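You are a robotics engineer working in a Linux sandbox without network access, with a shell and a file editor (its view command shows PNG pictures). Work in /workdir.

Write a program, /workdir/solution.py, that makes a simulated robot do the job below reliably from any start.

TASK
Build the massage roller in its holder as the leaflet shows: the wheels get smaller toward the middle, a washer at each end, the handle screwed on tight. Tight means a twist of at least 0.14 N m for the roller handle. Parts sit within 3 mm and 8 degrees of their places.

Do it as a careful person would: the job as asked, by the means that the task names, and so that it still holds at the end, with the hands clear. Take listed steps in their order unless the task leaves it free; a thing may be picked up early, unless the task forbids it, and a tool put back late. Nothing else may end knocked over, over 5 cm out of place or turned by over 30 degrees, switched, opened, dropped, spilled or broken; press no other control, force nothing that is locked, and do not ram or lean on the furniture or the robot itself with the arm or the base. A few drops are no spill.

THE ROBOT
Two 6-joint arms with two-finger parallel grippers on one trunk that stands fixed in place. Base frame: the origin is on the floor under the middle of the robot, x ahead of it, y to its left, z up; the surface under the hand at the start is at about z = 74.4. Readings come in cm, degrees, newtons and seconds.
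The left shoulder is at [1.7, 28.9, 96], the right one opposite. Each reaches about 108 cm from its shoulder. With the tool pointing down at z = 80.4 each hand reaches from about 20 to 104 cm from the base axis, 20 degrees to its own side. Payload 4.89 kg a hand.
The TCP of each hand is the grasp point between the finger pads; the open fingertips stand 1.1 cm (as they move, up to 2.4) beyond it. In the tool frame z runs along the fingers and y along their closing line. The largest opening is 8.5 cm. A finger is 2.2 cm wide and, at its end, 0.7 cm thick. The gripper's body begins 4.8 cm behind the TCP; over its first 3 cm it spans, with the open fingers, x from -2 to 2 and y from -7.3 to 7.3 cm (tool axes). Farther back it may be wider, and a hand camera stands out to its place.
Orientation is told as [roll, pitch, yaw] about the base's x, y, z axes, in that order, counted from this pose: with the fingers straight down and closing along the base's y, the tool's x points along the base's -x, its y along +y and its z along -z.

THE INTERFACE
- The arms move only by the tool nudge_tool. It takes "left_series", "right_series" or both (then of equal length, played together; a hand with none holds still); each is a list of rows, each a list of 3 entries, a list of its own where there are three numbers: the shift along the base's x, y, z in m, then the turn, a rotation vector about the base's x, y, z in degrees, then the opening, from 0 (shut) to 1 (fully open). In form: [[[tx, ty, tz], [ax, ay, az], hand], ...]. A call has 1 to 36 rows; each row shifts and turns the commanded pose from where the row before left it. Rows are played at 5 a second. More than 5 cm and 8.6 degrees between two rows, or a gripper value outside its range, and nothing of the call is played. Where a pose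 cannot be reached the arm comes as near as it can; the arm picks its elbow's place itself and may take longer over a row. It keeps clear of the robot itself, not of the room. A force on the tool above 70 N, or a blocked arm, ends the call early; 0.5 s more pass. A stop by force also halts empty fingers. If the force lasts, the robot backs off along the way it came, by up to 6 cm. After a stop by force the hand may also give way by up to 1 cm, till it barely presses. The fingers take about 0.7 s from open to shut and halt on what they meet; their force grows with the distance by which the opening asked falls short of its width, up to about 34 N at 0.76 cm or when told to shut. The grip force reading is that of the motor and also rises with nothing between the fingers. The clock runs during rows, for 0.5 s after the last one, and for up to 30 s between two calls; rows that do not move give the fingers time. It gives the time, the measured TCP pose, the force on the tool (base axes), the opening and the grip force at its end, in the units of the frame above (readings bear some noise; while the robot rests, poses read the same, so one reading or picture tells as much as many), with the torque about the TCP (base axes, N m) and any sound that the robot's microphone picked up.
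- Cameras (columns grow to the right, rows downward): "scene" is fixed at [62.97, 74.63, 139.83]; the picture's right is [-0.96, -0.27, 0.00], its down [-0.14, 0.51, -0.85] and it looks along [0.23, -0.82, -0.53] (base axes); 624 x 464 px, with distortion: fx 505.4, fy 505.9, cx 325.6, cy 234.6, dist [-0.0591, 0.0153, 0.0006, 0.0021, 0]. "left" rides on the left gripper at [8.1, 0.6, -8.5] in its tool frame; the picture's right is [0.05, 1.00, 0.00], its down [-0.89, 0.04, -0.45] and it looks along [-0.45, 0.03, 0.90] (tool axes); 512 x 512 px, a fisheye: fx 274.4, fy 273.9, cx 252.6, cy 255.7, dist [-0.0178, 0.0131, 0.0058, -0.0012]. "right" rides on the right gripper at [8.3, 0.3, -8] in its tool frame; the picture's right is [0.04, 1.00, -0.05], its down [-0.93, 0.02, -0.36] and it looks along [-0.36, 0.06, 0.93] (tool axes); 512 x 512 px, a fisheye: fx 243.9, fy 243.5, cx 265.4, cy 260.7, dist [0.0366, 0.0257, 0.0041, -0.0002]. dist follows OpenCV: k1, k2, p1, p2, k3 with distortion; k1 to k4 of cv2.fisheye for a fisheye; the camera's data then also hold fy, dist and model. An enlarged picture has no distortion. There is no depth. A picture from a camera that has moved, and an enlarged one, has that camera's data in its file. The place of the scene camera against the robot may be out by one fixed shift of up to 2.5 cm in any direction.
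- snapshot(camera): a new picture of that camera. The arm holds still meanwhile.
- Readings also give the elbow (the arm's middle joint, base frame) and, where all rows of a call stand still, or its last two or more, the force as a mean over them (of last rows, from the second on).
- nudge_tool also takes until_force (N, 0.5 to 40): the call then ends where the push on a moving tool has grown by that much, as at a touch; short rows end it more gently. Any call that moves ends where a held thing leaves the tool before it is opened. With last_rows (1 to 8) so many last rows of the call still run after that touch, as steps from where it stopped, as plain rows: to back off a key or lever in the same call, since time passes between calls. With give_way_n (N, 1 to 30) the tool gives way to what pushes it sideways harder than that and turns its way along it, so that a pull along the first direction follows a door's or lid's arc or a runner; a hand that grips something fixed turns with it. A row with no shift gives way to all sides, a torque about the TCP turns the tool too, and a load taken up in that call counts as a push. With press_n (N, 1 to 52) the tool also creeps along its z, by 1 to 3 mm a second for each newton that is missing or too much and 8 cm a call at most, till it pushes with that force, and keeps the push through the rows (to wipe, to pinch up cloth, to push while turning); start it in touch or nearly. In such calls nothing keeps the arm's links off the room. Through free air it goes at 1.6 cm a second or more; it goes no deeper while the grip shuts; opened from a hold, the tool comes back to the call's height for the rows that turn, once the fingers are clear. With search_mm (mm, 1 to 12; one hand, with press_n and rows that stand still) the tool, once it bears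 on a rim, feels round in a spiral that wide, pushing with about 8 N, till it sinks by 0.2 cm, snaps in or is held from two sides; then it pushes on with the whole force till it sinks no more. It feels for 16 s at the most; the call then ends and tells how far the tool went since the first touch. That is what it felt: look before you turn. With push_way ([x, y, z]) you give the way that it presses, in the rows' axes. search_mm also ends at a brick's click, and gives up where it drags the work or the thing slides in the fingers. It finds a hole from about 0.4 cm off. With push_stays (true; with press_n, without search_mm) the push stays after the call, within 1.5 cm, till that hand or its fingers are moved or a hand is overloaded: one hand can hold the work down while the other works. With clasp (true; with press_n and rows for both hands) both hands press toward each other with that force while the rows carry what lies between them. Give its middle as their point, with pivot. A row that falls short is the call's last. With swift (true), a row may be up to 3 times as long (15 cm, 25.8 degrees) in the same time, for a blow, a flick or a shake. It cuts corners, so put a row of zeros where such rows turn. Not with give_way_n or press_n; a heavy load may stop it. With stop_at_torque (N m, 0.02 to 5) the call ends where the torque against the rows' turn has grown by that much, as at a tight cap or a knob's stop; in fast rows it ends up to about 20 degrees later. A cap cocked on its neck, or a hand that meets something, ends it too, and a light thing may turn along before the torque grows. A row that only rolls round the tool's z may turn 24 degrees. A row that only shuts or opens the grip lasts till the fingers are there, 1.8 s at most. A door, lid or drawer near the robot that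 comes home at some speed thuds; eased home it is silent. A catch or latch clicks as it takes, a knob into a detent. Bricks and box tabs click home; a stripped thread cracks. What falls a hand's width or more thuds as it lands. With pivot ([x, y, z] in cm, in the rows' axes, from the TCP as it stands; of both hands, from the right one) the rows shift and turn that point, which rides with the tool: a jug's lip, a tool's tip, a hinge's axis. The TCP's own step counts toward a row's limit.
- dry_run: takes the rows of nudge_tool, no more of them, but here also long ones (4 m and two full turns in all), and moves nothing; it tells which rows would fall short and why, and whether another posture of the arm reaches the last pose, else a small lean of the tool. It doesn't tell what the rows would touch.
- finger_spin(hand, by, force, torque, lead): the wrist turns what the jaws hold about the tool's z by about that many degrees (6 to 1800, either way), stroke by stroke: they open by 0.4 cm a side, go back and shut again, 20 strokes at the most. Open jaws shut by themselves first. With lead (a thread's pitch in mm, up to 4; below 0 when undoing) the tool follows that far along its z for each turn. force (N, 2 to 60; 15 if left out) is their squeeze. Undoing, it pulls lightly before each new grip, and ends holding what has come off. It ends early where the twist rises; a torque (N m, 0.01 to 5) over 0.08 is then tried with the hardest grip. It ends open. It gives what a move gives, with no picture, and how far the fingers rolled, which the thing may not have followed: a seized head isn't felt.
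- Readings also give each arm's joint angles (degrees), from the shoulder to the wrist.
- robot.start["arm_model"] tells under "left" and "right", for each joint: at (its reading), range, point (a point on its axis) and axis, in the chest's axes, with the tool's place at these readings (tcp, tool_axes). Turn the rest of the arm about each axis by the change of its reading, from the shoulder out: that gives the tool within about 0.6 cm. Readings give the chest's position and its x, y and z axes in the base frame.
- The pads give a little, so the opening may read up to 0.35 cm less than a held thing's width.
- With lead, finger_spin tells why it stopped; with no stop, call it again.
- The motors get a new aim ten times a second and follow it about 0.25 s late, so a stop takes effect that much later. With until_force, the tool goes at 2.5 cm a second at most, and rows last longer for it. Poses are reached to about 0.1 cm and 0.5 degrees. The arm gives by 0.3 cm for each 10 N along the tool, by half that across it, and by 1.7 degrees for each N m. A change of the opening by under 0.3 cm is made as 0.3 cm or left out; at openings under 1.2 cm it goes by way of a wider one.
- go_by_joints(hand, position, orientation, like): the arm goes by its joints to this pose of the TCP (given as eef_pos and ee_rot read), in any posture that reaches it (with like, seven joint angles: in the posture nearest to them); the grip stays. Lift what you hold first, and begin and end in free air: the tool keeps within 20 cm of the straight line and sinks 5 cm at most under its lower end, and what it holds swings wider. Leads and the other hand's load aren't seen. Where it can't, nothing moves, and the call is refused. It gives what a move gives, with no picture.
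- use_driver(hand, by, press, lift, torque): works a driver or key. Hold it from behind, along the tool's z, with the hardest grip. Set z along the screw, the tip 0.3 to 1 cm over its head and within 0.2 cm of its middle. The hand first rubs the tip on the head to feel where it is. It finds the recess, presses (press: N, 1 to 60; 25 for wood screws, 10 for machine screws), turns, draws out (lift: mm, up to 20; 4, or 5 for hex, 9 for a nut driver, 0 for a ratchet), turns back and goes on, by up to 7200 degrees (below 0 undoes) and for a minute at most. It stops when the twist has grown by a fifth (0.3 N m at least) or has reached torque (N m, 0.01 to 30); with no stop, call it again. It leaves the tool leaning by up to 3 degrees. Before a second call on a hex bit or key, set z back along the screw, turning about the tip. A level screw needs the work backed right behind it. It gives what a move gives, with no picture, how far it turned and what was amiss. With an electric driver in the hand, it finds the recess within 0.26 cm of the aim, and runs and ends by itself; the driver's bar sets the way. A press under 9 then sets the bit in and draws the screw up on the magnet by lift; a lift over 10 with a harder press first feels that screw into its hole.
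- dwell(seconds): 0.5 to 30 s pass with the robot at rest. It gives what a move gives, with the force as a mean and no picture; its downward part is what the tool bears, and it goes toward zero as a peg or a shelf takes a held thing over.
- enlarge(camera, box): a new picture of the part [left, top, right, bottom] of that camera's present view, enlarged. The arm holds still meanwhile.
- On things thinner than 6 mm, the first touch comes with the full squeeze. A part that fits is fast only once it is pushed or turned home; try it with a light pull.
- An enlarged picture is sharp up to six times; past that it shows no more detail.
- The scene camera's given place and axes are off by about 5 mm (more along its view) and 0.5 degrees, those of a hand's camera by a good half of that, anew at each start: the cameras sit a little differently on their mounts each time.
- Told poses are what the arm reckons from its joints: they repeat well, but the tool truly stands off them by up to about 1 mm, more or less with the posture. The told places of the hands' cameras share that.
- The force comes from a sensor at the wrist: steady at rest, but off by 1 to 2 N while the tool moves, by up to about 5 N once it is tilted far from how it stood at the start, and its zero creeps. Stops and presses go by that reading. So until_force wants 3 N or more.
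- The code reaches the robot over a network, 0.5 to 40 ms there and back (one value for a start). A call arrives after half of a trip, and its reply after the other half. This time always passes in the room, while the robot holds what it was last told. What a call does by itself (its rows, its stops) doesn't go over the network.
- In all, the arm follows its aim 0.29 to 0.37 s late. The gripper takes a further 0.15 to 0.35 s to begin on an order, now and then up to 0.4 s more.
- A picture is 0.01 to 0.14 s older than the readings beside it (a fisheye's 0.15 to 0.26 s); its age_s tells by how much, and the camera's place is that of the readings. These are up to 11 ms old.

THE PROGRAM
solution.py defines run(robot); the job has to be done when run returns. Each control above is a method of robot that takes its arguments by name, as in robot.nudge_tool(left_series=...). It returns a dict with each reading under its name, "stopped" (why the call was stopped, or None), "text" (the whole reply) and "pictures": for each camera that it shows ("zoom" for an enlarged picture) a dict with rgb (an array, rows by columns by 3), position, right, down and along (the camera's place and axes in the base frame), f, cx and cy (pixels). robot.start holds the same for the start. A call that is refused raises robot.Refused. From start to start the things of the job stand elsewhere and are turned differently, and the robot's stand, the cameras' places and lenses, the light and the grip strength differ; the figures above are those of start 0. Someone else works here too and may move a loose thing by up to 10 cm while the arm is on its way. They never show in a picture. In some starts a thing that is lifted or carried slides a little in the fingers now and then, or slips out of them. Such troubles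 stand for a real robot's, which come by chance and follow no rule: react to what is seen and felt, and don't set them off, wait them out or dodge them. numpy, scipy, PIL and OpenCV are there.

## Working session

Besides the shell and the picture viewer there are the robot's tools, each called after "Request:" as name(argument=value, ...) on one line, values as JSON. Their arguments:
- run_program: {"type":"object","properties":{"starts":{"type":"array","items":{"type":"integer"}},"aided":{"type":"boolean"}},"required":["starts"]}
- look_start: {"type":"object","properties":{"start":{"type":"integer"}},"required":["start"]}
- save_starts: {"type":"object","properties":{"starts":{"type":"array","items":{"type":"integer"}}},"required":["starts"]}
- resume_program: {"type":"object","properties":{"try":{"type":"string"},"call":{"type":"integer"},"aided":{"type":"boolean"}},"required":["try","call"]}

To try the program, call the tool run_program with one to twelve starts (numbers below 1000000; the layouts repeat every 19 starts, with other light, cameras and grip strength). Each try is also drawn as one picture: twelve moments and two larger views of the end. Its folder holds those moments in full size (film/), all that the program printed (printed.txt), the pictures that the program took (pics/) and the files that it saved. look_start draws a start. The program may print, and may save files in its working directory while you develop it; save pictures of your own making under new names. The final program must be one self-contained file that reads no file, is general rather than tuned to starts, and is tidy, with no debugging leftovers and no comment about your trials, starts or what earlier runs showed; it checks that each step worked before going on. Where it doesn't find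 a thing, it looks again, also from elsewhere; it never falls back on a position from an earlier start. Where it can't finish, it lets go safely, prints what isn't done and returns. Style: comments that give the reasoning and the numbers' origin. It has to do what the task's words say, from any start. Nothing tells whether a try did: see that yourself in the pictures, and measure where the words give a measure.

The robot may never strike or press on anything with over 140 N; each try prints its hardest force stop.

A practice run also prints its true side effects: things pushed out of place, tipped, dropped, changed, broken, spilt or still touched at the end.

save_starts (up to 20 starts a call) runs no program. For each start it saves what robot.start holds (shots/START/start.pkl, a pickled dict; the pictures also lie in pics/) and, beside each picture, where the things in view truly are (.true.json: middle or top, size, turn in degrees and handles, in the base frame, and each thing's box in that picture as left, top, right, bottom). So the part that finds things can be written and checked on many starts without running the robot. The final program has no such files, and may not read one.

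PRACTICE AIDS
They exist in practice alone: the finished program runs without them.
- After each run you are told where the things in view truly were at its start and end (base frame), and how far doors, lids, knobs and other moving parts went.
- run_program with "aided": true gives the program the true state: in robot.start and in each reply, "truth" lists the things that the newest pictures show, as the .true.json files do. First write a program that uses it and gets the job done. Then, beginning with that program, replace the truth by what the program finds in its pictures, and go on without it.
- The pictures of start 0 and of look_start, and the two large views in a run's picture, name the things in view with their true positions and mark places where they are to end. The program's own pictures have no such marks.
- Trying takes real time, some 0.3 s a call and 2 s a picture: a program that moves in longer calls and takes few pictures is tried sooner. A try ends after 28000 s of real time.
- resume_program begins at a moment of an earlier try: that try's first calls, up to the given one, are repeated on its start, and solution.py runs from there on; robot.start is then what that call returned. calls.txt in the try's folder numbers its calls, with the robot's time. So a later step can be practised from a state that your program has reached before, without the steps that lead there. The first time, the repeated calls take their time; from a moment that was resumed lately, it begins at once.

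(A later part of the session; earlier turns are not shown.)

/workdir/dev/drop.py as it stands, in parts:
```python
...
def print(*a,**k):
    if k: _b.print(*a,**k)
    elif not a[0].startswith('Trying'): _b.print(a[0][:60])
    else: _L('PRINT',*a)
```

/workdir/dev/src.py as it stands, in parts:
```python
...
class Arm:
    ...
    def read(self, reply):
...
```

```bash
cd /workdir; sed -n 860,1340p dev/src.py
```

```text
        """Look the table over afresh, from more and more places, till enough() holds."""
        self.discs, self.handle = [], None
        for ahead, aside in ((0, 16), (-7, 5), (14, 12), (-2, 38), (18, 38)):
            for arm in sorted(self.arms, key=lambda arm: arm not in self.working):
                place = self.mat.point(ahead, -aside * arm.inward)
                self.note(arm, self.overview(arm, place), place, 22)
            if enough():
                return True
        return False

    def loose(self, kind):
        return [disc for disc in self.discs if disc.kind is kind]

    # ----- Taking and putting down -----

    def close_on(self, arm, pose, name, middle, radius, height, widths):
        """Go down round a thing, grip it and lift it. widths: the range that the grip must read."""
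        if arm.feel(pose):
            if arm.pose.tcp[2] > pose.tcp[2] + 0.65:
                raise Setback(f"a finger met something beside the {name}")
            arm.move(arm.pose.shifted(0.15 * UP))   # the fingertips come forward as they shut
        arm.grip(0)
        if not widths[0] < arm.width < widths[1]:
            arm.let_go()
            raise Setback(f"the grip missed the {name}")
        arm.load = Load(name, arm.width, (middle - arm.pose.tcp) @ arm.axes * [1, 0, 1], radius, height)
        arm.move(arm.pose.shifted(4 * UP))

    def lower_onto_mat(self, arm, pose):
        """Set the load down at this pose by touch, let go and rise."""
        self.travel(arm, pose.shifted(3.5 * UP))
        arm.land(pose, 1.0, 1.5)
        place = arm.where(arm.load.middle)
        arm.let_go()
        arm.move(arm.pose.shifted(7 * UP))
        return place

    def put_down(self, arm, lean=None):
        """Put the load on a free part of the mat, as it is held unless a lean is given."""
        load, lean = arm.load, arm.pose.lean if lean is None else lean
        poses = [Pose.placing(load.middle, spot + UP * load.height, heading, lean)
                 for spot in (self.free_spots(arm, load.radius + 2.5) + self.free_spots(arm, load.radius + 0.5))[:16]
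                 for heading in (arm.pose.heading, arm.easy_heading, arm.inward_heading)]
        return self.lower_onto_mat(arm, self.easiest(arm, poses, load.width + 2, rise=7))

    # ----- Wheels and washers -----

    def see_disc(self, arm, disc):
        """Find the disc again from straight above, in a picture wide enough for it to have been moved."""
        view = self.look_down(arm, at_height(disc.place, self.mat.z), 40, 14)
        self.discs = [other for other in self.discs if other is not disc]
        seen = [other for other in self.note(arm, view, disc.place, 13) if other.kind is disc.kind]
        if not seen:
            raise Setback(f"the {disc.kind.name} is no longer where it lay")
        return min(seen, key=lambda other: apart(other.place, disc.place))

    def take_disc(self, arm, disc, ground):
        """Pick the disc up from ground of this height."""
        kind = disc.kind
        radius, thickness = self.scale * kind.radius, self.scale * kind.thickness
        # The pads' lowest corners go level with the disc's middle, just clear of the ground.
        corner = np.array([-1.0, 0, fingertip(2 * radius)])
        gap = 0.17 if kind is WASHER else 0.27
        width = 2 * radius + FINGER_ROOM
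        poses = [Pose.placing(corner, at_height(disc.place, ground + gap), heading, lean)
                 for heading in range(-30, 391, 6) for lean in (LEAN, 55.0, 65.0, 20.0)]
        pose = self.easiest(arm, poses, width, but=disc, rise=6)
        arm.opening = width
        self.travel(arm, pose.shifted(4 * UP))
        face = at_height(disc.place, ground + thickness)
        hole = find_circle(arm.look(face, 3), face, HOLE_RADII, 0.6, bright=False)
        if hole is None:
            raise Setback(f"the {kind.name} is no longer under the hand")
        self.discs = [other for other in self.discs if other is not disc]
        # Between teeth the grip reads up to 0.5 less than the diameter.
        self.close_on(arm, pose.shifted(hole - face), kind.name, hole - UP * thickness / 2, radius,
                      thickness / 2, (2 * radius - 0.65, 2 * radius + 0.25))

    def thread(self, arm, kind):
        """Bring the held disc's hole over the rod and lower it to its seat. False if it won't go on."""
        half = UP * self.scale * kind.thickness / 2
        above = arm.tip + half + 1.5 * UP
        # It goes up beside the stack, not over it: what falls on the stack tumbles and rolls away.
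        aside = HOLDER_RADIUS + arm.load.radius + 1.2
        beside = self.easiest(arm, [Pose.placing(arm.load.middle, above - aside * level(heading), heading, LEAN)
                                    for heading in range(-15, 376, 10)], arm.width)
        self.travel(arm, beside)
        self.in_doubt = True   # should it slip now, it may fall onto the rod or beside it
        for hop in hops(1):
            # The disc may have shifted in the fingers, so its hole is measured last thing.
            arm.move(Pose.placing(arm.load.middle, above, beside.heading, LEAN))
            face = arm.where(arm.load.middle) + half
            hole = find_circle(arm.look(face, 2), face, HOLE_RADII, 1.0, bright=False)
            if hole is None:
                break
            arm.load.middle = (hole - half - arm.pose.tcp) @ arm.axes
            on_tip = Pose.placing(arm.load.middle, arm.tip + half + hop, beside.heading, LEAN)
            if not arm.feel(on_tip.shifted(0.7 * UP)) and not arm.feel(on_tip.shifted(-1.0 * UP), 6, step=0.2):
                self.run_down(arm, on_tip)
                return True
        arm.move(arm.pose.no_lower_than(beside.tcp[2] + 1), beside)
        self.in_doubt = False
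        return False

    def run_down(self, arm, on_tip):
        """Lower the threaded disc along the rod, let go and leave upward."""
        seated = on_tip.shifted(UP * self.seat(self.threaded))
        # The camera rides over the rod, so the lowest parts slide their last bit by themselves.
        short = arm.tip[2] + 3.0 - (seated.tcp + seated.axes @ arm.camera_place)[2]
        if arm.land(seated.shifted(UP * max(short, 0)), 0.6, 0.5) and abs(arm.pose.tcp[2] - seated.tcp[2]) < 0.35:
            self.threaded += 1
            self.in_doubt = False
        arm.let_go()
        arm.move(on_tip.shifted(4 * UP))

    def check_stack(self):
        """Feel the stack's height, with a fingertip on either side of the rod, and count the next part."""
        arm = self.arm_at_work()
        arm.opening = 1.6
        corner = np.array([-1.1, 0, fingertip(arm.opening)])
        # At this lean the camera passes beside the rod.
        on_tip = self.easiest(arm, [Pose.placing(corner, arm.tip, heading, 60.0) for heading in range(15, 346, 10)],
                              width=4.0, rise=4)
        self.travel(arm, on_tip.shifted(4 * UP))
        arm.land(on_tip.shifted(UP * self.seat(self.threaded + 1)), 0.6, 2.0)
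        felt = arm.where(corner)[2] - arm.tip[2]
        arm.move(on_tip.shifted(4 * UP))
        count = min(self.threaded, self.threaded + 1, key=lambda count: abs(self.seat(count) - felt))
        if abs(self.seat(count) - felt) > 0.4:
            raise Setback("the stack is not as high as it should be")
        self.in_doubt = False
        if count == self.threaded:
            raise Setback(f"the {ORDER[count].name} is not on the rod")
        self.threaded = count

    def find_strays(self, arm, view, place, half, kind):
        """Patches as long as such a disc is wide. One that stands on edge shows no hole from above."""
        points, colours = view.plan(at_height(place, self.mat.z + kind.radius), half, half / 200)
        mask = wood_mask(colours, arm.neutral)
        if kind is WASHER:   # as pale as the table, so it shows only against the mat
            mask = ~mask & (warmth(colours) > arm.neutral - 0.12) & (colours[..., 0] > np.log(100))
        return [patch for patch in find_patches(view, points, mask, self.known())
                if abs(patch.length - 2 * self.scale * kind.radius) < 0.8 and self.is_part(patch)]

    def lay_flat(self, kind):
        """Find a disc that stands or leans on its edge, and set it down at a slant, so that it lies flat."""
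        strays = []
        for arm in self.arms:
            place = self.mat.point(0, -16 * arm.inward)
            strays += self.find_strays(arm, self.overview(arm, place), place, 22, kind)
        if not strays:
            raise GiveUp(f"no {kind.name} was found")
        place = self.choose(strays).place
        arm = self.call(self.arm_for(place))
        strays = self.find_strays(arm, self.look_down(arm, place, 38, 6), place, 6, kind)
        if not strays:
            raise Setback(f"that was no {kind.name}")
        stray = min(strays, key=lambda stray: apart(stray.place, place))
        if self.handle and apart(self.handle.place, stray.place) < 2.5:
            self.handle = None   # it was mistaken for the handle
        # Its long way from above is its level diameter. Gripped by that, it can be tipped by the
        # hand's lean; gripped by its faces, it can at least be brought to where there is room.
        radius = self.scale * kind.radius
        for across, width in ((90, stray.length + 1.2), (0, stray.width + 1.5)):
            headings = (stray.axis + across) % 180 + np.array([0, 180, 360, -180])
            poses = [Pose.placing(PAD, at_height(stray.place, self.mat.z + 1.7), heading, lean)
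                     for heading in headings for lean in (LEAN, 55.0, 20.0, 0.0)]
            pose = self.best(arm, arm.askew(poses), width, rise=7)
            if pose:
                arm.opening = width
                self.travel(arm, pose.shifted(7 * UP))
                self.close_on(arm, pose, kind.name, stray.place, radius, radius, (0.4, width - 0.5))
                self.put_down(arm, lean=0.0 if pose.lean > 30 else 60.0)
                return
        raise Setback(f"the {kind.name} stands where the hand has no room")

    def choose(self, things):
        """One that has failed least often, and if possible of the arm that is out already."""
        thing = min(things, key=lambda thing: (sum(apart(thing.place, place) < 1 for place in self.tried),
                                               self.arm_for(thing.place) not in self.working))
        self.tried.append(thing.place)
        return thing

    def fetch_disc(self, kind):
        if not self.loose(kind) and not self.survey(lambda: self.loose(kind)):
            self.lay_flat(kind)
            raise Setback(f"the {kind.name} stood on edge")
        disc = self.choose(self.loose(kind))
        for _ in range(3):
            arm = self.call(self.arm_for(disc.place))
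            disc = self.see_disc(arm, disc)
            # With its middle past the mat's edge a disc lies on the table, or leans on that edge.
            beyond = self.off_mat(disc.place) / (self.scale * kind.radius)
            self.take_disc(arm, disc, arm.mat_z - self.scale * MAT_THICKNESS * np.interp(beyond, [0, 0.8], [0, 1]))
            ready = abs(arm.pose.lean - LEAN) < 3 and not -0.05 < beyond < 1.1
            if ready and self.thread(arm, kind):
                return
            # It sits askew in the fingers: laid on the mat it is level again.
            disc = Disc(kind, at_height(self.put_down(arm), self.mat.z + self.scale * kind.thickness))
            self.discs.append(disc)
            if ready:
                self.sight_tip(arm)   # or else the rod has shifted in its holder
        raise Setback(f"the {kind.name} does not go on the rod")

    def clear_stack(self, kind):
        """A part that slipped over the stack may lie on top of it, beside the rod: take it off."""
        arm = self.arm_at_work()
        ground = arm.tip[2] + self.seat(self.threaded)
        top = at_height(arm.tip, ground + self.scale * kind.thickness)
        for disc in find_discs(self.look_down(arm, arm.tip, 18, 6), top, 4, arm.neutral):
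            # Whatever lies lower down is hidden within the rim of the top part.
            if self.threaded and 1.2 < apart(disc.place, top) < ORDER[self.threaded - 1].radius:
                self.in_doubt = False
                self.take_disc(arm, Disc(kind, disc.place), ground)
                raise Setback(f"the {kind.name} lay beside the rod")

    def add_disc(self):
        """Put the next part of the leaflet's order on the rod."""
        if self.in_doubt:
            self.clear_stack(ORDER[self.threaded])
        else:
            self.fetch_disc(ORDER[self.threaded])
        if self.in_doubt:
            self.check_stack()

    # ----- The handle -----

    def see_handle(self, arm):
        """Measure the handle from straight above."""
        for height in (40, 24, 24, 24):
            middle = at_height(self.handle.place, arm.mat_z + self.scale * HANDLE_FLATS / 2)
            half = 14 if height > 30 else 7
            view = self.look_down(arm, middle, height, half)
            self.handle = handle = self.find_handle(arm, view, middle, half)
            if handle is None:
                break
            if handle.standing:
                handle.place = view.slide(handle.place, arm.mat_z + self.scale * HANDLE_LENGTH)
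            if height < 30 and apart(handle.place, middle) < 0.7:
                return view
        self.handle = None
        raise Setback("the handle is no longer where it was")

    def bored_end(self, arm, middle):
        """The direction in which the lying handle's bore opens, or None if neither end can be looked at."""
        axis = self.handle.axis
        # The camera stands off the end and faces it, so that the fingers are out of the way.
        poses = [Pose.placing(arm.camera_place, middle + 16 * level(end) + 24 * UP, heading, lean)
                 for end in (axis, axis + 180) for lean in (LEAN, 20.0) for heading in range(0, 361, 15)
                 if level(end) @ level(heading) < -0.55]
        pose = self.best(arm, poses)
        if pose is None:
            return None
        arm.opening = FULL_OPENING
        self.travel(arm, pose)
        end = axis + 180 * (level(axis) @ level(arm.pose.heading) > 0)
        face = middle + level(end) * self.scale * HANDLE_LENGTH / 2
        view = self.still_there(arm, middle, level(end))
        return end if has_bore(view, face, np.array([level(end + 90), UP])) else end + 180

    def still_there(self, arm, middle, way):
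        """A picture of the handle, whose axis should run this way through middle."""
        view = arm.look(middle, 5)
        across = np.cross(way, middle - view.camera()[0])
        lines = middle + np.outer([-1, 0, 1], across / np.linalg.norm(across))
        points = lines[:, None] + np.outer(np.linspace(-2.7, 2.7, 10), way)
        if is_wood(view.colours(points), arm.neutral).mean() < 0.3:   # glare or the mat's tint may spoil two flats
            raise Setback("the handle has been moved")
        return view

    def take_handle(self, arm, pose, middle, way, by_ends=False):
        """Grip the handle, whose axis runs this way through middle."""
        height = self.scale * (HANDLE_LENGTH if way[2] else HANDLE_FLATS) / 2
        narrow, wide = (HANDLE_LENGTH, HANDLE_LENGTH) if by_ends else (HANDLE_FLATS, HANDLE_CORNERS)
        arm.opening = FULL_OPENING if by_ends else HANDLE_OPENING
        self.travel(arm, pose.shifted(UP * (3 + height)))
        self.still_there(arm, middle, way)
        self.handle = None
        self.close_on(arm, pose, "handle", middle, 3.6, height, (self.scale * narrow - 0.3, self.scale * wide + 0.3))

    def set_handle_down(self, arm, heading, lean, standing, turns=(0,)):
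        """Upright, it goes near the rod, where both arms reach it; lying, it needs room to be tipped."""
        arm.load.height = self.scale * (HANDLE_LENGTH if standing else HANDLE_FLATS) / 2
        poses = [Pose.placing(arm.load.middle, spot + UP * arm.load.height, (heading + turn) % 360, lean)
                 for spot in self.free_spots(arm, 11 if standing else 18)[:12] for turn in turns]
        place = self.lower_onto_mat(arm, self.easiest(arm, poses, HANDLE_OPENING, rise=7))
        self.handle = Patch(place, HANDLE_CORNERS if standing else HANDLE_LENGTH, HANDLE_CORNERS, heading)

    def stand_handle(self, arm):
        """Stand the lying handle on its bored end, or else lay it where that can be done."""
        handle = self.handle
        beyond = self.off_mat(handle.place)
        middle = handle.place - UP * MAT_THICKNESS * np.interp(beyond, [0, 3], [0, 1])
        bore = self.bored_end(arm, middle)
        if bore is None:
            return self.turn_handle(arm, middle, handle.axis)
        # Taken near its closed end with the camera's side 20 degrees low, and tipped by a quarter
        # turn, it stands upright with the hand still clear of the mat.
        pose = Pose.placing(PAD, middle - 1.2 * level(bore) + 0.2 * UP, (bore + 180) % 360, -20.0)
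        hull = arm.hull(pose, HANDLE_OPENING)
        if not (abs(pose.heading - arm.inward_heading) < 100 and beyond < -1 and hull and self.behind(*hull) < 3
                and self.clearance(*hull, but=handle) > 1.2 and self.route(arm, pose.shifted(6 * UP))):
            return self.turn_handle(arm, middle, bore)
        self.take_handle(arm, pose, middle, level(bore))
        return self.set_handle_down(arm, arm.inward_heading, 70.0, standing=True)

    def turn_handle(self, arm, middle, bore):
        """Lay the handle on a free part of the mat, with its bore pointing away from the rod."""
        # Far out, only a hand that points away from the robot reaches it, if need be by its ends.
        for by_ends in (False, True):
            poses = [Pose.placing(PAD, middle + 0.35 * UP, heading, lean) for lean in (0.0, 20.0, 45.0, 60.0)
                     for heading in bore % 180 + np.arange(90 * by_ends - 180, 400, 180)]
            opening = FULL_OPENING if by_ends else HANDLE_OPENING
            pose = self.best(arm, arm.askew(poses), opening, but=self.handle, rise=5)
            if pose:
                self.take_handle(arm, pose, middle, level(bore), by_ends)
                heading = arm.inward_heading + 180 + pose.heading - bore
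                return self.set_handle_down(arm, heading, pose.lean, standing=False, turns=(0, -30, 30))
        raise Setback("the handle is out of reach")

    def lay_handle(self, arm):
        """Tip a handle that stands on its closed end back onto its side."""
        middle = self.handle.place - UP * self.scale * HANDLE_LENGTH / 2
        poses = [Pose.placing(PAD, middle + 1.2 * UP, heading, 70.0) for heading in self.handle.headings(30)]
        self.take_handle(arm, self.easiest(arm, poses, HANDLE_OPENING, but=self.handle, rise=8), middle, UP)
        self.set_handle_down(arm, arm.inward_heading, -20.0, standing=False)

    def top_grasp(self, arm):
        """The pose for taking the standing handle from above by two flats, or None."""
        if not self.handle.standing:
            return None
        # The fingertips end 1.6 above its foot. Near heading 180 the wrist has room for strokes either way.
        poses = [Pose(at_height(self.handle.place, arm.mat_z + 4.0), heading, 0.0)
                 for heading in self.handle.headings(60) if abs(heading - 180) < 65]
        return self.best(arm, poses, HANDLE_OPENING, but=self.handle, rise=8)

    def mount_handle(self, arm, pose):
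        """Take the standing handle at this pose and set its bore on the rod."""
        self.take_handle(arm, pose, self.handle.place - UP * self.scale * HANDLE_LENGTH / 2, UP)
        on_tip = replace(pose, tcp=arm.tip + UP * (pose.tcp[2] - arm.mat_z))
        # It may have slid in the fingers. A touch beside the bore tells where its end face is.
        beside = on_tip.shifted(0.72 * level(pose.heading + 90))
        self.travel(arm, beside.shifted(1.5 * UP + 8.5 * level(pose.heading)))
        arm.move(beside.shifted(1.5 * UP))
        if not arm.feel(beside.shifted(-1.0 * UP), step=0.15):
            raise Setback("the handle did not meet the rod")
        on_tip = replace(on_tip, tcp=at_height(arm.tip, arm.pose.tcp[2]))
        # The wrist must turn about the rod, so after a slide a fresh grip is better than a wide search.
        for hop in hops(2 if self.missed_rod else 1):
            above = on_tip.shifted(hop + 0.4 * UP)
            arm.move(arm.pose.no_lower_than(above.tcp[2]), above)
            arm.feel(on_tip.shifted(hop - (LEAD_IN + 0.5) * UP), 7, step=0.15)
            if arm.pose.tcp[2] < on_tip.tcp[2] - 0.55 * LEAD_IN:
                return
        self.missed_rod = True
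        raise Setback("the handle's bore did not find the rod")

    def spin(self, arm, by, **options):
        reply = arm.read(self.robot.finger_spin(hand=arm.side, by=by, lead=PITCH_MM * np.sign(by), **options))
        arm.opening = arm.width
        return reply

    def holds_twist(self, arm):
        """Try the handle in a hard grip, degree by degree, and read the twist at rest."""
        arm.grip(0)
        slack, twist = arm.twist, 0.0
        for _ in range(12):
            arm.play([(np.zeros(3), -1.2 * UP)])   # a degree adds up to 0.1 N m
            twist = arm.twist - slack
            if twist > TWIST_PROVED:
                break
        arm.let_go()
        return twist > TWIST_PROVED

    def screw_handle(self, arm):
        """Spin the handle down till it is tight."""
        load, arm.load, turns = arm.load, None, 0.0
        for _ in range(5):
            reply = self.spin(arm, 1800, torque=TWIST_ASKED)
            turns += reply["fingers rolled"] / 360
            if reply["stopped"] and self.holds_twist(arm):
                break
        else:
            self.leave_handle(arm)
            raise GiveUp("the handle does not tighten")
        if turns < THREAD_TURNS / 2:
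            self.spin(arm, -360 * (turns + 1))
            arm.grip(0)
            arm.load = load
            raise Setback("the handle jammed on the thread")
        self.tight = True
        self.leave_handle(arm)

    def leave_handle(self, arm):
        """Draw the open fingers off sideways: the stretched arm may not reach high enough to lift off."""
        self.handle_on = True
        arm.grip(FULL_OPENING)
        way = level(arm.pose.heading)
        way *= np.sign(way @ (arm.pivot - arm.pose.tcp))
        arm.move(arm.pose.shifted(3 * way + UP), arm.pose.shifted(14 * way + 7 * UP))

    def add_handle(self):
        builder = min(self.arms, key=lambda arm: apart(arm.pivot, self.tip))   # the other is too far off
        for _ in range(6):
            if self.handle is None and not self.survey(lambda: self.handle):
                raise GiveUp("the handle was not found")
            arm = self.call(builder if self.top_grasp(builder) else self.arm_for(self.handle.place))
            view = self.see_handle(arm)
            grasp = self.top_grasp(builder)
            if not self.handle.standing:
                self.stand_handle(arm)
            elif grasp is None or has_bore(view, self.handle.place, LEVEL):
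                self.lay_handle(self.call(self.arm_for(self.handle.place)))
            elif arm is builder:
                self.mount_handle(arm, grasp)
                self.screw_handle(arm)
                return
        raise Setback("the handle could not be stood up")

    # ----- The whole -----

    def clear_hands(self):
        """Put down whatever is held and lift the hands out from among the parts."""
        for arm in self.working:
            if apart(arm.pose.tcp, self.tip) < 3:   # at the rod the only way out is up
                if not arm.load:
                    arm.let_go()
                arm.move(arm.pose.shifted(2.5 * UP).no_lower_than(self.tip[2] + 6))
            if arm.load:
                self.put_down(arm)
            arm.move(arm.pose.no_lower_than(self.mat.z + 10))

    def persist(self, step, *args):
        """Do a step; after a setback, clear the hands, look round and try it again."""
        for attempt in range(ATTEMPTS):
            self.border = (0, 0, 7, -7)[attempt % 4]   # near the rod the other arm may have more room
            try:
                if attempt and self.mat:
                    self.clear_hands()
                    self.survey(lambda: True)
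                return step(*args)
            except Setback as setback:
                print(f"Trying again: {setback}.")
        raise GiveUp("a step failed again and again")

    def build(self):
        for step in (self.find_mat, self.measure_mat, self.touch_mat):
            self.persist(step)
        for arm in reversed(self.arms):
            self.persist(self.calibrate, arm)
        self.persist(self.measure_mat)   # exactly, now that heights and cameras are known
        while self.threaded < len(ORDER):
            self.persist(self.add_disc)
        self.persist(self.add_handle)

    def withdraw(self):
        if self.mat:
            self.clear_hands()
            for arm in self.arms:
                self.park(arm)


def run(robot):
    job = Job(robot)
    for stage in (job.build, job.withdraw):
        try:
            stage()
        except (GiveUp, Setback, robot.Refused) as reason:
            print(f"Stopped: {reason}.")
    if job.tight:
        print("The roller is built and its handle is tight.")
    else:
        missing = [kind.name for kind in ORDER[job.threaded:]] + ["handle screwed on tight"]
        print("Not done: " + ", ".join(missing) + ".")
```

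```bash
cd /workdir; cp dev/src.py dev/src_v3.py; cp dev/src.py solution.py; python -m pyflakes solution.py 2>&1 | head; python -c "import ast,sys; ast.parse(open('solution.py').read()); print('ok')"; grep -n "truth\|open(\|pickle\|imwrite" solution.py; awk 'length>120' solution.py | wc -l
```

```text
python3.13: No module named pyflakes
ok
0
```

Request:
run_program(starts=[100,101,102,103,104,105,106,107,108,109,110,111])

```text
start 100: the program ran to its end; ended at 650 s after 315 calls; force stops 0; side effects: none; picture: runs/022_start100/film.png
truly, at the start (base frame, cm): end washer middle [89.0, 21.4, 74.4], turned 10.0 degrees; large toothed wheel middle [67.8, 26.4, 74.7], turned 111.0 degrees; large smooth wheel middle [86.3, -7.1, 74.7], turned 155.0 degrees; small toothed wheel middle [69.5, -5.5, 74.7], turned 79.0 degrees; small smooth wheel middle [66.3, 12.4, 74.7], turned 38.0 degrees; small smooth wheel middle [84.4, -14.4, 74.7], turned 59.0 degrees; small toothed wheel middle [75.2, 27.9, 74.7], turned 58.0 degrees; large smooth wheel middle [70.3, -17.6, 74.7], turned -78.0 degrees; large toothed wheel middle [77.2, 19.8, 74.7], turned -12.0 degrees; end washer middle [96.4, -5.2, 73.6], turned -47.0 degrees; roller handle middle [92.1, -17.5, 75.3], turned -4.0 degrees; roller axle middle [81.0, 4.2, 85.1], turned -84.0 degrees
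truly, at the end (base frame, cm): end washer middle [81.0, 4.2, 94.0], turned 20.0 degrees; large toothed wheel middle [81.0, 4.3, 82.7], turned 110.0 degrees; large smooth wheel middle [81.0, 4.2, 84.2], turned 158.0 degrees; small toothed wheel middle [81.0, 4.2, 85.6], turned 82.0 degrees; small smooth wheel middle [81.0, 4.2, 88.5], turned 41.0 degrees; small smooth wheel middle [81.0, 4.2, 87.1], turned 69.0 degrees; small toothed wheel middle [81.0, 4.2, 90.0], turned 69.0 degrees; large smooth wheel middle [81.0, 4.2, 91.4], turned -74.0 degrees; large toothed wheel middle [81.0, 4.2, 92.9], turned -9.0 degrees; end washer middle [81.0, 4.2, 81.6], turned -31.0 degrees; roller handle middle [81.0, 4.2, 98.0], turned -8.0 degrees
The roller is built and its handle is tight.

start 101: the program ran to its end; ended at 654 s after 310 calls; force stops 0; side effects: none; picture: runs/022_start101/film.png
truly, at the start (base frame, cm): end washer middle [87.8, 9.5, 76.1], turned 43.0 degrees; large toothed wheel middle [69.0, -32.9, 76.4], turned -86.0 degrees; large smooth wheel middle [66.2, 14.1, 76.4], turned 86.0 degrees; small toothed wheel middle [69.6, -15.2, 76.4], turned -66.0 degrees; small smooth wheel middle [66.7, 3.3, 76.4], turned -85.0 degrees; small smooth wheel middle [79.8, -29.2, 76.4], turned 155.0 degrees; small toothed wheel middle [77.2, 18.8, 76.4], turned 24.0 degrees; large smooth wheel middle [77.9, -21.5, 76.4], turned 109.0 degrees; large toothed wheel middle [76.3, 11.4, 76.4], turned -151.0 degrees; end washer middle [91.7, -15.5, 76.1], turned 151.0 degrees; roller handle middle [86.3, -26.2, 77.0], turned 98.0 degrees; roller axle middle [80.8, -4.9, 86.7], turned -84.0 degrees; roller work board middle [77.9, -5.2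, 77.1], turned -84.0 degrees
truly, at the end (base frame, cm): end washer middle [80.8, -4.9, 95.6], turned 44.0 degrees; large toothed wheel middle [80.8, -4.9, 84.3], turned -82.0 degrees; large smooth wheel middle [80.8, -4.9, 93.0], turned 86.0 degrees; small toothed wheel middle [80.7, -4.9, 87.2], turned -70.0 degrees; small smooth wheel middle [80.8, -4.9, 90.1], turned -86.0 degrees; small smooth wheel middle [80.7, -4.9, 88.7], turned 155.0 degrees; small toothed wheel middle [80.7, -4.9, 91.5], turned 19.0 degrees; large smooth wheel middle [80.8, -4.9, 85.8], turned 110.0 degrees; large toothed wheel middle [80.8, -4.9, 94.4], turned -152.0 degrees; end washer middle [80.7, -4.9, 83.2], turned 163.0 degrees; roller handle middle [80.8, -4.9, 99.6], turned 35.0 degrees
The roller is built and its handle is tight.

start 102: the program ran to its end; ended at 669 s after 336 calls; force stops 0; side effects: none; picture: runs/022_start102/film.png
truly, at the start (base frame, cm): end washer middle [87.7, 17.9, 74.1], turned -91.0 degrees; large toothed wheel middle [67.0, 23.3, 74.5], turned -35.0 degrees; large smooth wheel middle [68.4, -20.0, 74.5], turned 46.0 degrees; small toothed wheel middle [65.1, 8.9, 74.5], turned 35.0 degrees; small smooth wheel middle [68.5, -13.2, 74.5], turned 116.0 degrees; small smooth wheel middle [78.7, 25.5, 74.5], turned 111.0 degrees; small toothed wheel middle [77.8, -18.4, 74.5], turned -18.0 degrees; large smooth wheel middle [72.3, 18.5, 74.5], turned 96.0 degrees; large toothed wheel middle [78.5, -8.3, 74.5], turned 140.0 degrees; end washer middle [86.2, -8.4, 74.1], turned 124.0 degrees; roller handle middle [91.8, -20.0, 75.0], turned 4.0 degrees; roller axle middle [79.5, 1.8, 84.7], turned -85.0 degrees
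truly, at the end (base frame, cm): end washer middle [79.5, 1.9, 93.4], turned -89.0 degrees; large toothed wheel middle [79.5, 1.8, 92.3], turned -33.0 degrees; large smooth wheel middle [79.5, 1.8, 83.7], turned 49.0 degrees; small toothed wheel middle [79.5, 1.8, 89.5], turned 37.0 degrees; small smooth wheel middle [79.5, 1.9, 86.6], turned 112.0 degrees; small smooth wheel middle [79.5, 1.9, 88.0], turned 112.0 degrees; small toothed wheel middle [79.5, 1.8, 85.2], turned -25.0 degrees; large smooth wheel middle [79.5, 1.9, 90.9], turned 99.0 degrees; large toothed wheel middle [79.5, 1.8, 82.3], turned 145.0 degrees; end washer middle [79.5, 1.9, 81.2], turned 114.0 degrees; roller handle middle [79.5, 1.8, 97.4], turned -48.0 degrees
The roller is built and its handle is tight.

start 103: the program ran to its end; ended at 653 s after 344 calls; force stops 0; side effects: none; picture: runs/022_start103/film.png
truly, at the start (base frame, cm): end washer middle [86.1, 5.8, 74.6], turned 120.0 degrees; large toothed wheel middle [73.5, -34.2, 74.9], turned 78.0 degrees; large smooth wheel middle [68.0, 11.3, 74.9], turned 169.0 degrees; small toothed wheel middle [68.0, -22.7, 74.9], turned -102.0 degrees; small smooth wheel middle [80.9, 11.1, 74.9], turned 61.0 degrees; small smooth wheel middle [65.1, -1.1, 74.9], turned -15.0 degrees; small toothed wheel middle [82.5, -32.9, 74.9], turned -22.0 degrees; large smooth wheel middle [77.6, -28.7, 74.9], turned 105.0 degrees; large toothed wheel middle [83.0, -2.7, 74.9], turned -35.0 degrees; end washer middle [86.7, -28.0, 74.6], turned 23.0 degrees; roller handle middle [88.6, -31.7, 75.4], turned 3.0 degrees
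truly, at the end (base frame, cm): end washer middle [79.9, -11.3, 93.7], turned 108.0 degrees; large toothed wheel middle [79.9, -11.2, 82.7], turned 69.0 degrees; large smooth wheel middle [79.9, -11.3, 91.2], turned 165.0 degrees; small toothed wheel middle [80.0, -11.3, 89.7], turned -119.0 degrees; small smooth wheel middle [79.9, -11.3, 88.3], turned 61.0 degrees; small smooth wheel middle [79.9, -11.3, 86.9], turned -19.0 degrees; small toothed wheel middle [80.0, -11.2, 85.5], turned -29.0 degrees; large smooth wheel middle [80.0, -11.2, 84.1], turned 105.0 degrees; large toothed wheel middle [80.0, -11.3, 92.6], turned -38.0 degrees; end washer middle [79.9, -11.3, 81.6], turned 16.0 degrees; roller handle middle [79.9, -11.3, 97.6], turned 97.0 degrees
Trying again: the small toothed wheel slipped out of the fingers.
The roller is built and its handle is tight.

start 104: the program ran to its end; ended at 683 s after 345 calls; force stops 0; side effects: none; picture: runs/022_start104/film.png
truly, at the start (base frame, cm): end washer middle [90.6, 2.5, 76.0], turned 110.0 degrees; large toothed wheel middle [73.3, 13.7, 76.3], turned 95.0 degrees; large smooth wheel middle [73.6, -32.0, 76.3], turned -144.0 degrees; small toothed wheel middle [78.4, -35.5, 76.3], turned -55.0 degrees; small smooth wheel middle [67.4, 9.0, 76.3], turned 0.0 degrees; small smooth wheel middle [69.7, -18.1, 76.3], turned -123.0 degrees; small toothed wheel middle [81.2, 18.1, 76.3], turned -72.0 degrees; large smooth wheel middle [79.2, 6.4, 76.3], turned 30.0 degrees; large toothed wheel middle [85.8, -25.7, 76.3], turned -124.0 degrees; end washer middle [90.9, -17.5, 76.0], turned 94.0 degrees; roller handle middle [88.6, -37.3, 76.8], turned -68.0 degrees
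truly, at the end (base frame, cm): end washer middle [82.0, -8.3, 95.9], turned 111.0 degrees; large toothed wheel middle [82.0, -8.4, 94.7], turned 97.0 degrees; large smooth wheel middle [82.0, -8.4, 93.2], turned -135.0 degrees; small toothed wheel middle [82.1, -8.4, 91.8], turned -69.0 degrees; small smooth wheel middle [82.0, -8.3, 88.8], turned 2.0 degrees; small smooth wheel middle [82.0, -8.4, 90.3], turned -113.0 degrees; small toothed wheel middle [82.0, -8.3, 87.3], turned -69.0 degrees; large smooth wheel middle [82.1, -8.4, 85.9], turned 29.0 degrees; large toothed wheel middle [82.1, -8.4, 84.4], turned -114.0 degrees; end washer middle [82.1, -8.3, 83.3], turned 100.0 degrees; roller handle middle [82.1, -8.4, 100.0], turned 179.0 degrees
Trying again: the large smooth wheel is no longer under the hand.
The roller is built and its handle is tight.

start 105: the program ran to its end; ended at 715 s after 348 calls; force stops 0; side effects: none; picture: runs/022_start105/film.png
truly, at the start (base frame, cm): end washer middle [85.9, 20.7, 75.8], turned -153.0 degrees; large toothed wheel middle [67.1, 24.1, 76.1], turned -113.0 degrees; large smooth wheel middle [77.8, -13.2, 76.1], turned -120.0 degrees; small toothed wheel middle [77.5, -23.1, 76.1], turned -42.0 degrees; small smooth wheel middle [80.3, 25.6, 76.1], turned 59.0 degrees; small smooth wheel middle [73.2, -4.0, 76.1], turned 37.0 degrees; small toothed wheel middle [69.3, 18.2, 76.1], turned -95.0 degrees; large smooth wheel middle [77.9, 18.3, 76.1], turned 175.0 degrees; large toothed wheel middle [70.3, -14.9, 76.1], turned -65.0 degrees; end washer middle [84.1, -7.8, 75.8], turned 6.0 degrees; roller handle middle [83.3, -18.7, 76.6], turned -147.0 degrees; roller axle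 middle [79.5, 2.9, 86.2], turned -91.0 degrees; roller work board middle [76.7, 3.0, 76.7], turned -91.0 degrees
truly, at the end (base frame, cm): end washer middle [79.5, 2.9, 94.8], turned -154.0 degrees; large toothed wheel middle [79.5, 2.9, 83.8], turned -119.0 degrees; large smooth wheel middle [79.5, 2.9, 92.3], turned -115.0 degrees; small toothed wheel middle [79.5, 2.9, 90.9], turned -24.0 degrees; small smooth wheel middle [79.5, 2.9, 88.1], turned 64.0 degrees; small smooth wheel middle [79.5, 2.9, 89.5], turned 36.0 degrees; small toothed wheel middle [79.5, 2.9, 86.6], turned -106.0 degrees; large smooth wheel middle [79.5, 2.9, 85.2], turned 174.0 degrees; large toothed wheel middle [79.5, 2.9, 93.7], turned -69.0 degrees; end washer middle [79.5, 2.9, 82.7], turned 11.0 degrees; roller handle middle [79.5, 2.9, 98.7], turned -29.0 degrees
Trying again: the large toothed wheel is no longer under the hand.
The roller is built and its handle is tight.

start 106: the program ran to its end; ended at 718 s after 356 calls; force stops 0; side effects: none; picture: runs/022_start106/film.png
truly, at the start (base frame, cm): end washer middle [81.3, 13.3, 75.7], turned -84.0 degrees; large toothed wheel middle [64.5, 27.6, 76.0], turned -108.0 degrees; large smooth wheel middle [63.9, -16.5, 75.7], turned -160.0 degrees; small toothed wheel middle [67.8, -10.2, 76.0], turned -25.0 degrees; small smooth wheel middle [73.6, 12.8, 76.0], turned 174.0 degrees; small smooth wheel middle [80.5, -17.6, 76.0], turned 22.0 degrees; small toothed wheel middle [74.0, 28.3, 76.0], turned -31.0 degrees; large smooth wheel middle [76.6, -5.2, 76.0], turned -105.0 degrees; large toothed wheel middle [78.2, 21.2, 76.0], turned 163.0 degrees; end washer middle [89.3,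 -8.1, 75.7], turned 164.0 degrees; roller handle middle [90.5, -18.6, 76.5], turned 55.0 degrees; roller axle middle [78.6, 5.8, 86.1], turned -84.0 degrees; roller work board middle [75.8, 5.5, 76.6], turned -84.0 degrees
truly, at the end (base frame, cm): end washer middle [78.6, 5.8, 94.8], turned -84.0 degrees; large toothed wheel middle [78.6, 5.8, 83.8], turned -115.0 degrees; large smooth wheel middle [78.6, 5.8, 92.3], turned -160.0 degrees; small toothed wheel middle [78.7, 5.8, 86.6], turned -25.0 degrees; small smooth wheel middle [78.6, 5.8, 89.4], turned 174.0 degrees; small smooth wheel middle [78.6, 5.8, 88.0], turned 20.0 degrees; small toothed wheel middle [78.6, 5.8, 90.8], turned -25.0 degrees; large smooth wheel middle [78.6, 5.9, 85.2], turned -115.0 degrees; large toothed wheel middle [78.6, 5.8, 93.7], turned 153.0 degrees; end washer middle [78.6, 5.8, 82.7], turned 157.0 degrees; roller handle middle [78.6, 5.8, 98.7], turned -40.0 degrees
The roller is built and its handle is tight.

start 107: the program ran to its end; ended at 702 s after 351 calls; force stops 0; side effects: none; picture: runs/022_start107/film.png
truly, at the start (base frame, cm): end washer middle [85.6, 19.2, 76.2], turned 5.0 degrees; large toothed wheel middle [68.3, 27.4, 76.5], turned 89.0 degrees; large smooth wheel middle [69.3, -10.9, 76.5], turned 120.0 degrees; small toothed wheel middle [72.9, 20.5, 76.5], turned 161.0 degrees; small smooth wheel middle [70.0, 0.9, 76.5], turned 89.0 degrees; small smooth wheel middle [77.8, -11.2, 76.5], turned 87.0 degrees; small toothed wheel middle [78.4, 31.0, 76.5], turned 94.0 degrees; large smooth wheel middle [79.8, 21.0, 76.5], turned -84.0 degrees; large toothed wheel middle [77.6, -5.2, 76.5], turned 15.0 degrees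; end washer middle [87.9, -6.7, 76.2], turned -59.0 degrees; roller handle middle [86.9, -14.6, 77.0], turned -43.0 degrees
truly, at the end (base frame, cm): end washer middle [79.8, 8.9, 95.7], turned 46.0 degrees; large toothed wheel middle [79.8, 8.9, 94.6], turned 90.0 degrees; large smooth wheel middle [79.9, 8.9, 85.9], turned 118.0 degrees; small toothed wheel middle [79.8, 8.9, 87.4], turned 155.0 degrees; small smooth wheel middle [79.8, 8.9, 88.8], turned 90.0 degrees; small smooth wheel middle [79.8, 8.9, 90.2], turned 88.0 degrees; small toothed wheel middle [79.9, 8.9, 91.7], turned 111.0 degrees; large smooth wheel middle [79.8, 8.9, 93.2], turned -69.0 degrees; large toothed wheel middle [79.8, 9.0, 84.5], turned 19.0 degrees; end washer middle [79.8, 8.9, 83.3], turned -67.0 degrees; roller handle middle [79.9, 8.9, 99.8], turned -36.0 degrees
Trying again: the small toothed wheel slipped out of the fingers.
Trying again: the washer slipped out of the fingers.
The roller is built and its handle is tight.

start 108: the program ran to its end; ended at 718 s after 349 calls; force stops 0; side effects: none; picture: runs/022_start108/film.png
truly, at the start (base frame, cm): end washer middle [88.3, -9.9, 74.6], turned 76.0 degrees; large toothed wheel middle [64.7, -46.9, 74.9], turned 173.0 degrees; large smooth wheel middle [66.2, -2.4, 74.9], turned 11.0 degrees; small toothed wheel middle [66.2, -29.1, 74.9], turned 170.0 degrees; small smooth wheel middle [67.5, -10.5, 74.9], turned 76.0 degrees; small smooth wheel middle [77.8, -3.4, 74.9], turned 45.0 degrees; small toothed wheel middle [73.0, -47.4, 74.9], turned -11.0 degrees; large smooth wheel middle [75.8, -35.4, 74.9], turned -84.0 degrees; large toothed wheel middle [77.9, -10.7,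 74.9], turned -148.0 degrees; end washer middle [82.2, -37.0, 74.6], turned 69.0 degrees; roller handle middle [90.5, -45.0, 74.7], turned 123.0 degrees; roller axle middle [78.1, -23.2, 84.8], turned -97.0 degrees
truly, at the end (base frame, cm): end washer middle [78.1, -23.2, 93.4], turned 76.0 degrees; large toothed wheel middle [78.2, -23.2, 82.5], turned 173.0 degrees; large smooth wheel middle [78.1, -23.2, 90.9], turned 21.0 degrees; small toothed wheel middle [78.1, -23.2, 89.5], turned 170.0 degrees; small smooth wheel middle [78.1, -23.2, 86.7], turned 75.0 degrees; small smooth wheel middle [78.1, -23.2, 88.1], turned 45.0 degrees; small toothed wheel middle [78.1, -23.3, 85.3], turned -12.0 degrees; large smooth wheel middle [78.2, -23.2, 83.9], turned -83.0 degrees; large toothed wheel middle [78.1, -23.2, 92.3], turned -148.0 degrees; end washer middle [78.1, -23.2, 81.5], turned 62.0 degrees; roller handle middle [78.1, -23.2, 97.2], turned -76.0 degrees
The roller is built and its handle is tight.

start 109: the program ran to its end; ended at 686 s after 350 calls; force stops 0; side effects: none; picture: runs/022_start109/film.png
truly, at the start (base frame, cm): end washer middle [85.7, -1.1, 75.1], turned -136.0 degrees; large toothed wheel middle [80.4, -30.2, 75.5], turned -43.0 degrees; large smooth wheel middle [66.8, 7.7, 75.5], turned -133.0 degrees; small toothed wheel middle [75.0, -45.1, 75.5], turned 55.0 degrees; small smooth wheel middle [76.6, 7.4, 75.5], turned 98.0 degrees; small smooth wheel middle [64.6, -26.6, 75.5], turned 170.0 degrees; small toothed wheel middle [67.1, -3.1, 75.5], turned -86.0 degrees; large smooth wheel middle [79.6, 1.1, 75.5], turned 176.0 degrees; large toothed wheel middle [61.7, -33.2, 75.5],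 turned 101.0 degrees; end washer middle [90.1, -29.4, 74.3], turned 163.0 degrees; roller handle middle [83.4, -42.7, 76.0], turned -41.0 degrees; roller axle middle [76.5, -17.1, 86.0], turned -96.0 degrees; roller work board middle [73.5, -16.8, 76.1], turned -96.0 degrees
truly, at the end (base frame, cm): end washer middle [76.5, -17.1, 95.1], turned -136.0 degrees; large toothed wheel middle [76.5, -17.1, 83.6], turned -38.0 degrees; large smooth wheel middle [76.5, -17.1, 85.1], turned -132.0 degrees; small toothed wheel middle [76.5, -17.1, 91.0], turned 55.0 degrees; small smooth wheel middle [76.5, -17.1, 88.0], turned 98.0 degrees; small smooth wheel middle [76.5, -17.1, 89.5], turned 177.0 degrees; small toothed wheel middle [76.5, -17.0, 86.5], turned -86.0 degrees; large smooth wheel middle [76.5, -17.1, 92.4], turned 171.0 degrees; large toothed wheel middle [76.5, -17.1, 93.9], turned 110.0 degrees; end washer middle [76.5, -17.1, 82.5], turned -179.0 degrees; roller handle middle [76.5, -17.1, 99.2], turned 46.0 degrees
Trying again: the small smooth wheel is no longer under the hand.
The roller is built and its handle is tight.

start 110: the program ran to its end; ended at 732 s after 387 calls; force stops 0; side effects: none; picture: runs/022_start110/film.png
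truly, at the start (base frame, cm): end washer middle [89.9, 7.9, 75.4], turned 134.0 degrees; large toothed wheel middle [69.3, -25.7, 76.0], turned -164.0 degrees; large smooth wheel middle [80.3, -13.0, 76.0], turned 162.0 degrees; small toothed wheel middle [70.2, -16.8, 76.0], turned 41.0 degrees; small smooth wheel middle [66.8, 12.7, 76.0], turned 101.0 degrees; small smooth wheel middle [79.1, -23.2, 76.0], turned -165.0 degrees; small toothed wheel middle [78.0, 19.0, 76.0], turned -90.0 degrees; large smooth wheel middle [75.4, 13.9, 76.0], turned 8.0 degrees; large toothed wheel middle [68.0, 21.1, 76.0], turned -23.0 degrees; end washer middle [91.7, -13.7, 75.0], turned 56.0 degrees; roller handle middle [92.1, -27.5, 76.3], turned 3.0 degrees; roller axle middle [79.6, -2.4, 85.9], turned -87.0 degrees
truly, at the end (base frame, cm): end washer middle [79.6, -2.4, 94.4], turned 136.0 degrees; large toothed wheel middle [79.6, -2.4, 83.6], turned -155.0 degrees; large smooth wheel middle [79.6, -2.4, 85.0], turned 160.0 degrees; small toothed wheel middle [79.7, -2.4, 86.4], turned 47.0 degrees; small smooth wheel middle [79.7, -2.4, 89.1], turned 112.0 degrees; small smooth wheel middle [79.7, -2.4, 87.7], turned -151.0 degrees; small toothed wheel middle [79.7, -2.4, 90.5], turned -89.0 degrees; large smooth wheel middle [79.7, -2.4, 91.9], turned 10.0 degrees; large toothed wheel middle [79.7, -2.4, 93.3], turned -23.0 degrees; end washer middle [79.6, -2.4, 82.5], turned 55.0 degrees; roller handle middle [79.6, -2.4, 98.2], turned 163.0 degrees
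Trying again: the handle has been moved.
The roller is built and its handle is tight.

start 111: the program ran to its end; ended at 711 s after 368 calls; force stops 0; side effects: none; picture: runs/022_start111/film.png
truly, at the start (base frame, cm): end washer middle [83.3, 20.8, 74.4], turned 134.0 degrees; large toothed wheel middle [74.9, 18.8, 74.7], turned 118.0 degrees; large smooth wheel middle [70.2, -20.5, 74.7], turned -33.0 degrees; small toothed wheel middle [71.8, 26.5, 74.7], turned -79.0 degrees; small smooth wheel middle [69.8, 9.9, 74.7], turned -72.0 degrees; small smooth wheel middle [70.5, -13.0, 74.7], turned 143.0 degrees; small toothed wheel middle [79.0, -22.1, 74.7], turned 67.0 degrees; large smooth wheel middle [65.5, 22.3, 74.7], turned -24.0 degrees; large toothed wheel middle [76.7, -11.7, 74.7], turned 10.0 degrees; end washer middle [88.5, -9.6, 74.4], turned -133.0 degrees; roller handle middle [93.1, -13.8, 75.1], turned 7.0 degrees
truly, at the end (base frame, cm): end washer middle [79.4, 4.5, 94.4], turned 137.0 degrees; large toothed wheel middle [79.4, 4.5, 93.3], turned 113.0 degrees; large smooth wheel middle [79.4, 4.5, 84.4], turned -25.0 degrees; small toothed wheel middle [79.4, 4.5, 90.3], turned -68.0 degrees; small smooth wheel middle [79.4, 4.5, 88.8], turned -68.0 degrees; small smooth wheel middle [79.4, 4.5, 87.3], turned 159.0 degrees; small toothed wheel middle [79.4, 4.4, 85.8], turned 69.0 degrees; large smooth wheel middle [79.4, 4.5, 91.8], turned -21.0 degrees; large toothed wheel middle [79.4, 4.5, 82.9], turned 21.0 degrees; end washer middle [79.4, 4.5, 81.7], turned -124.0 degrees; roller handle middle [79.4, 4.4, 98.6], turned 174.0 degrees
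The roller is built and its handle is tight.
```

View /workdir/runs/022_start107/film.png

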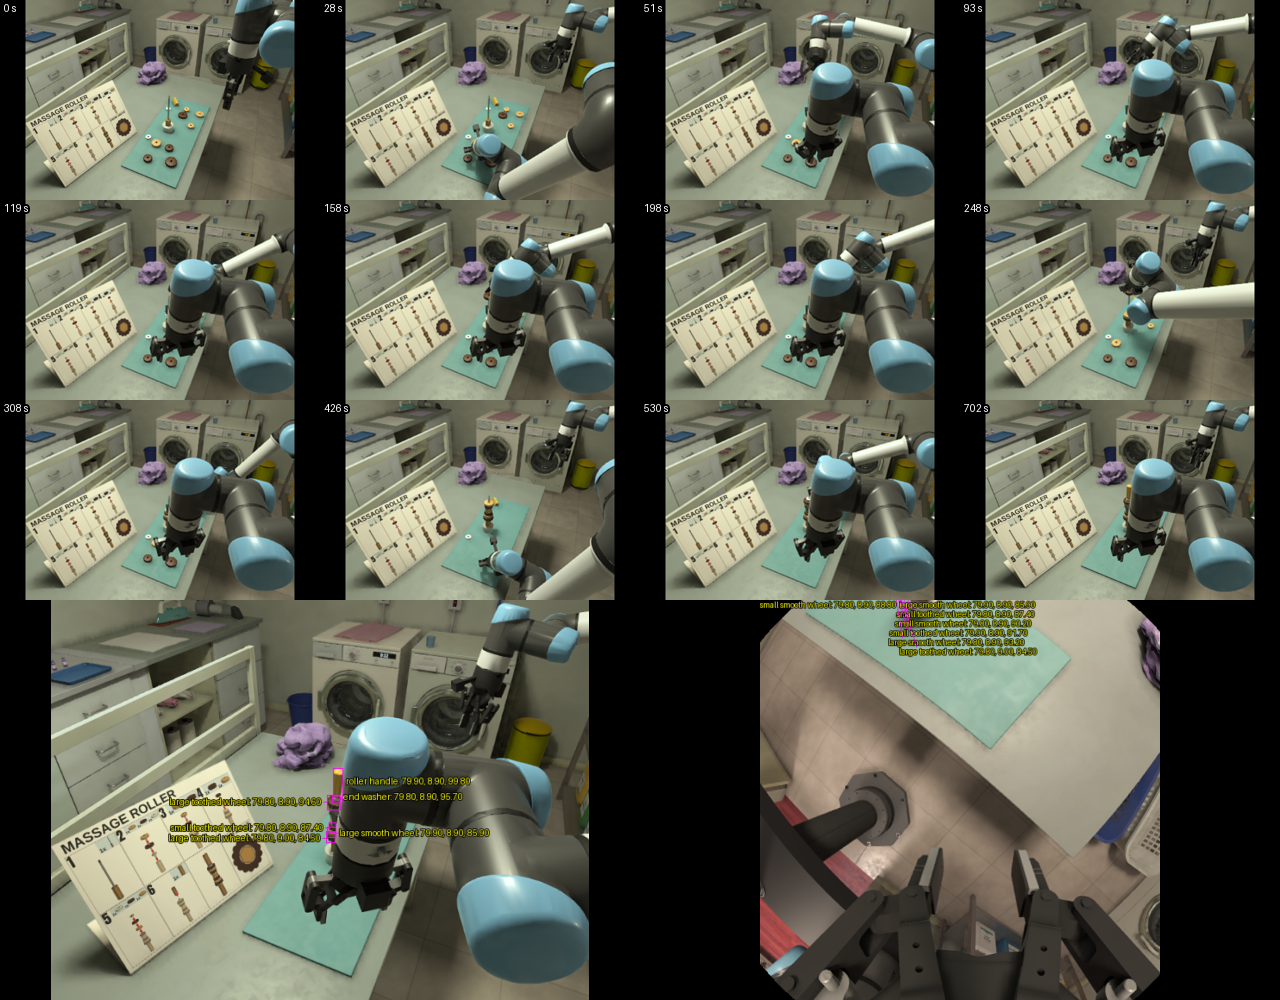

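```bash
cd /workdir; ls runs/022_start107; tail -30 runs/022_start107/calls.txt | cut -c1-260
```

```text
calls.txt
film
film.png
pics
printed.txt
solution.py
322 544.9 s nudge_tool
323 546.4 s nudge_tool
324 547.6 s nudge_tool
325 551.0 s nudge_tool
326 555.0 s nudge_tool
327 555.9 s nudge_tool
328 555.9 s enlarge
329 558.0 s nudge_tool
330 558.9 s nudge_tool
331 558.9 s enlarge
332 563.8 s nudge_tool
333 564.7 s nudge_tool
334 564.7 s enlarge
335 569.8 s nudge_tool
336 571.5 s nudge_tool
337 572.6 s nudge_tool
338 575.7 s nudge_tool
339 577.0 s nudge_tool
340 578.9 s nudge_tool
341 580.0 s nudge_tool
342 582.9 s nudge_tool
343 649.7 s finger_spin
344 687.1 s finger_spin
345 688.6 s nudge_tool
346 689.5 s nudge_tool
347 691.0 s nudge_tool
348 692.7 s nudge_tool
349 694.4 s nudge_tool
350 695.2 s nudge_tool
351 702.1 s nudge_tool
```

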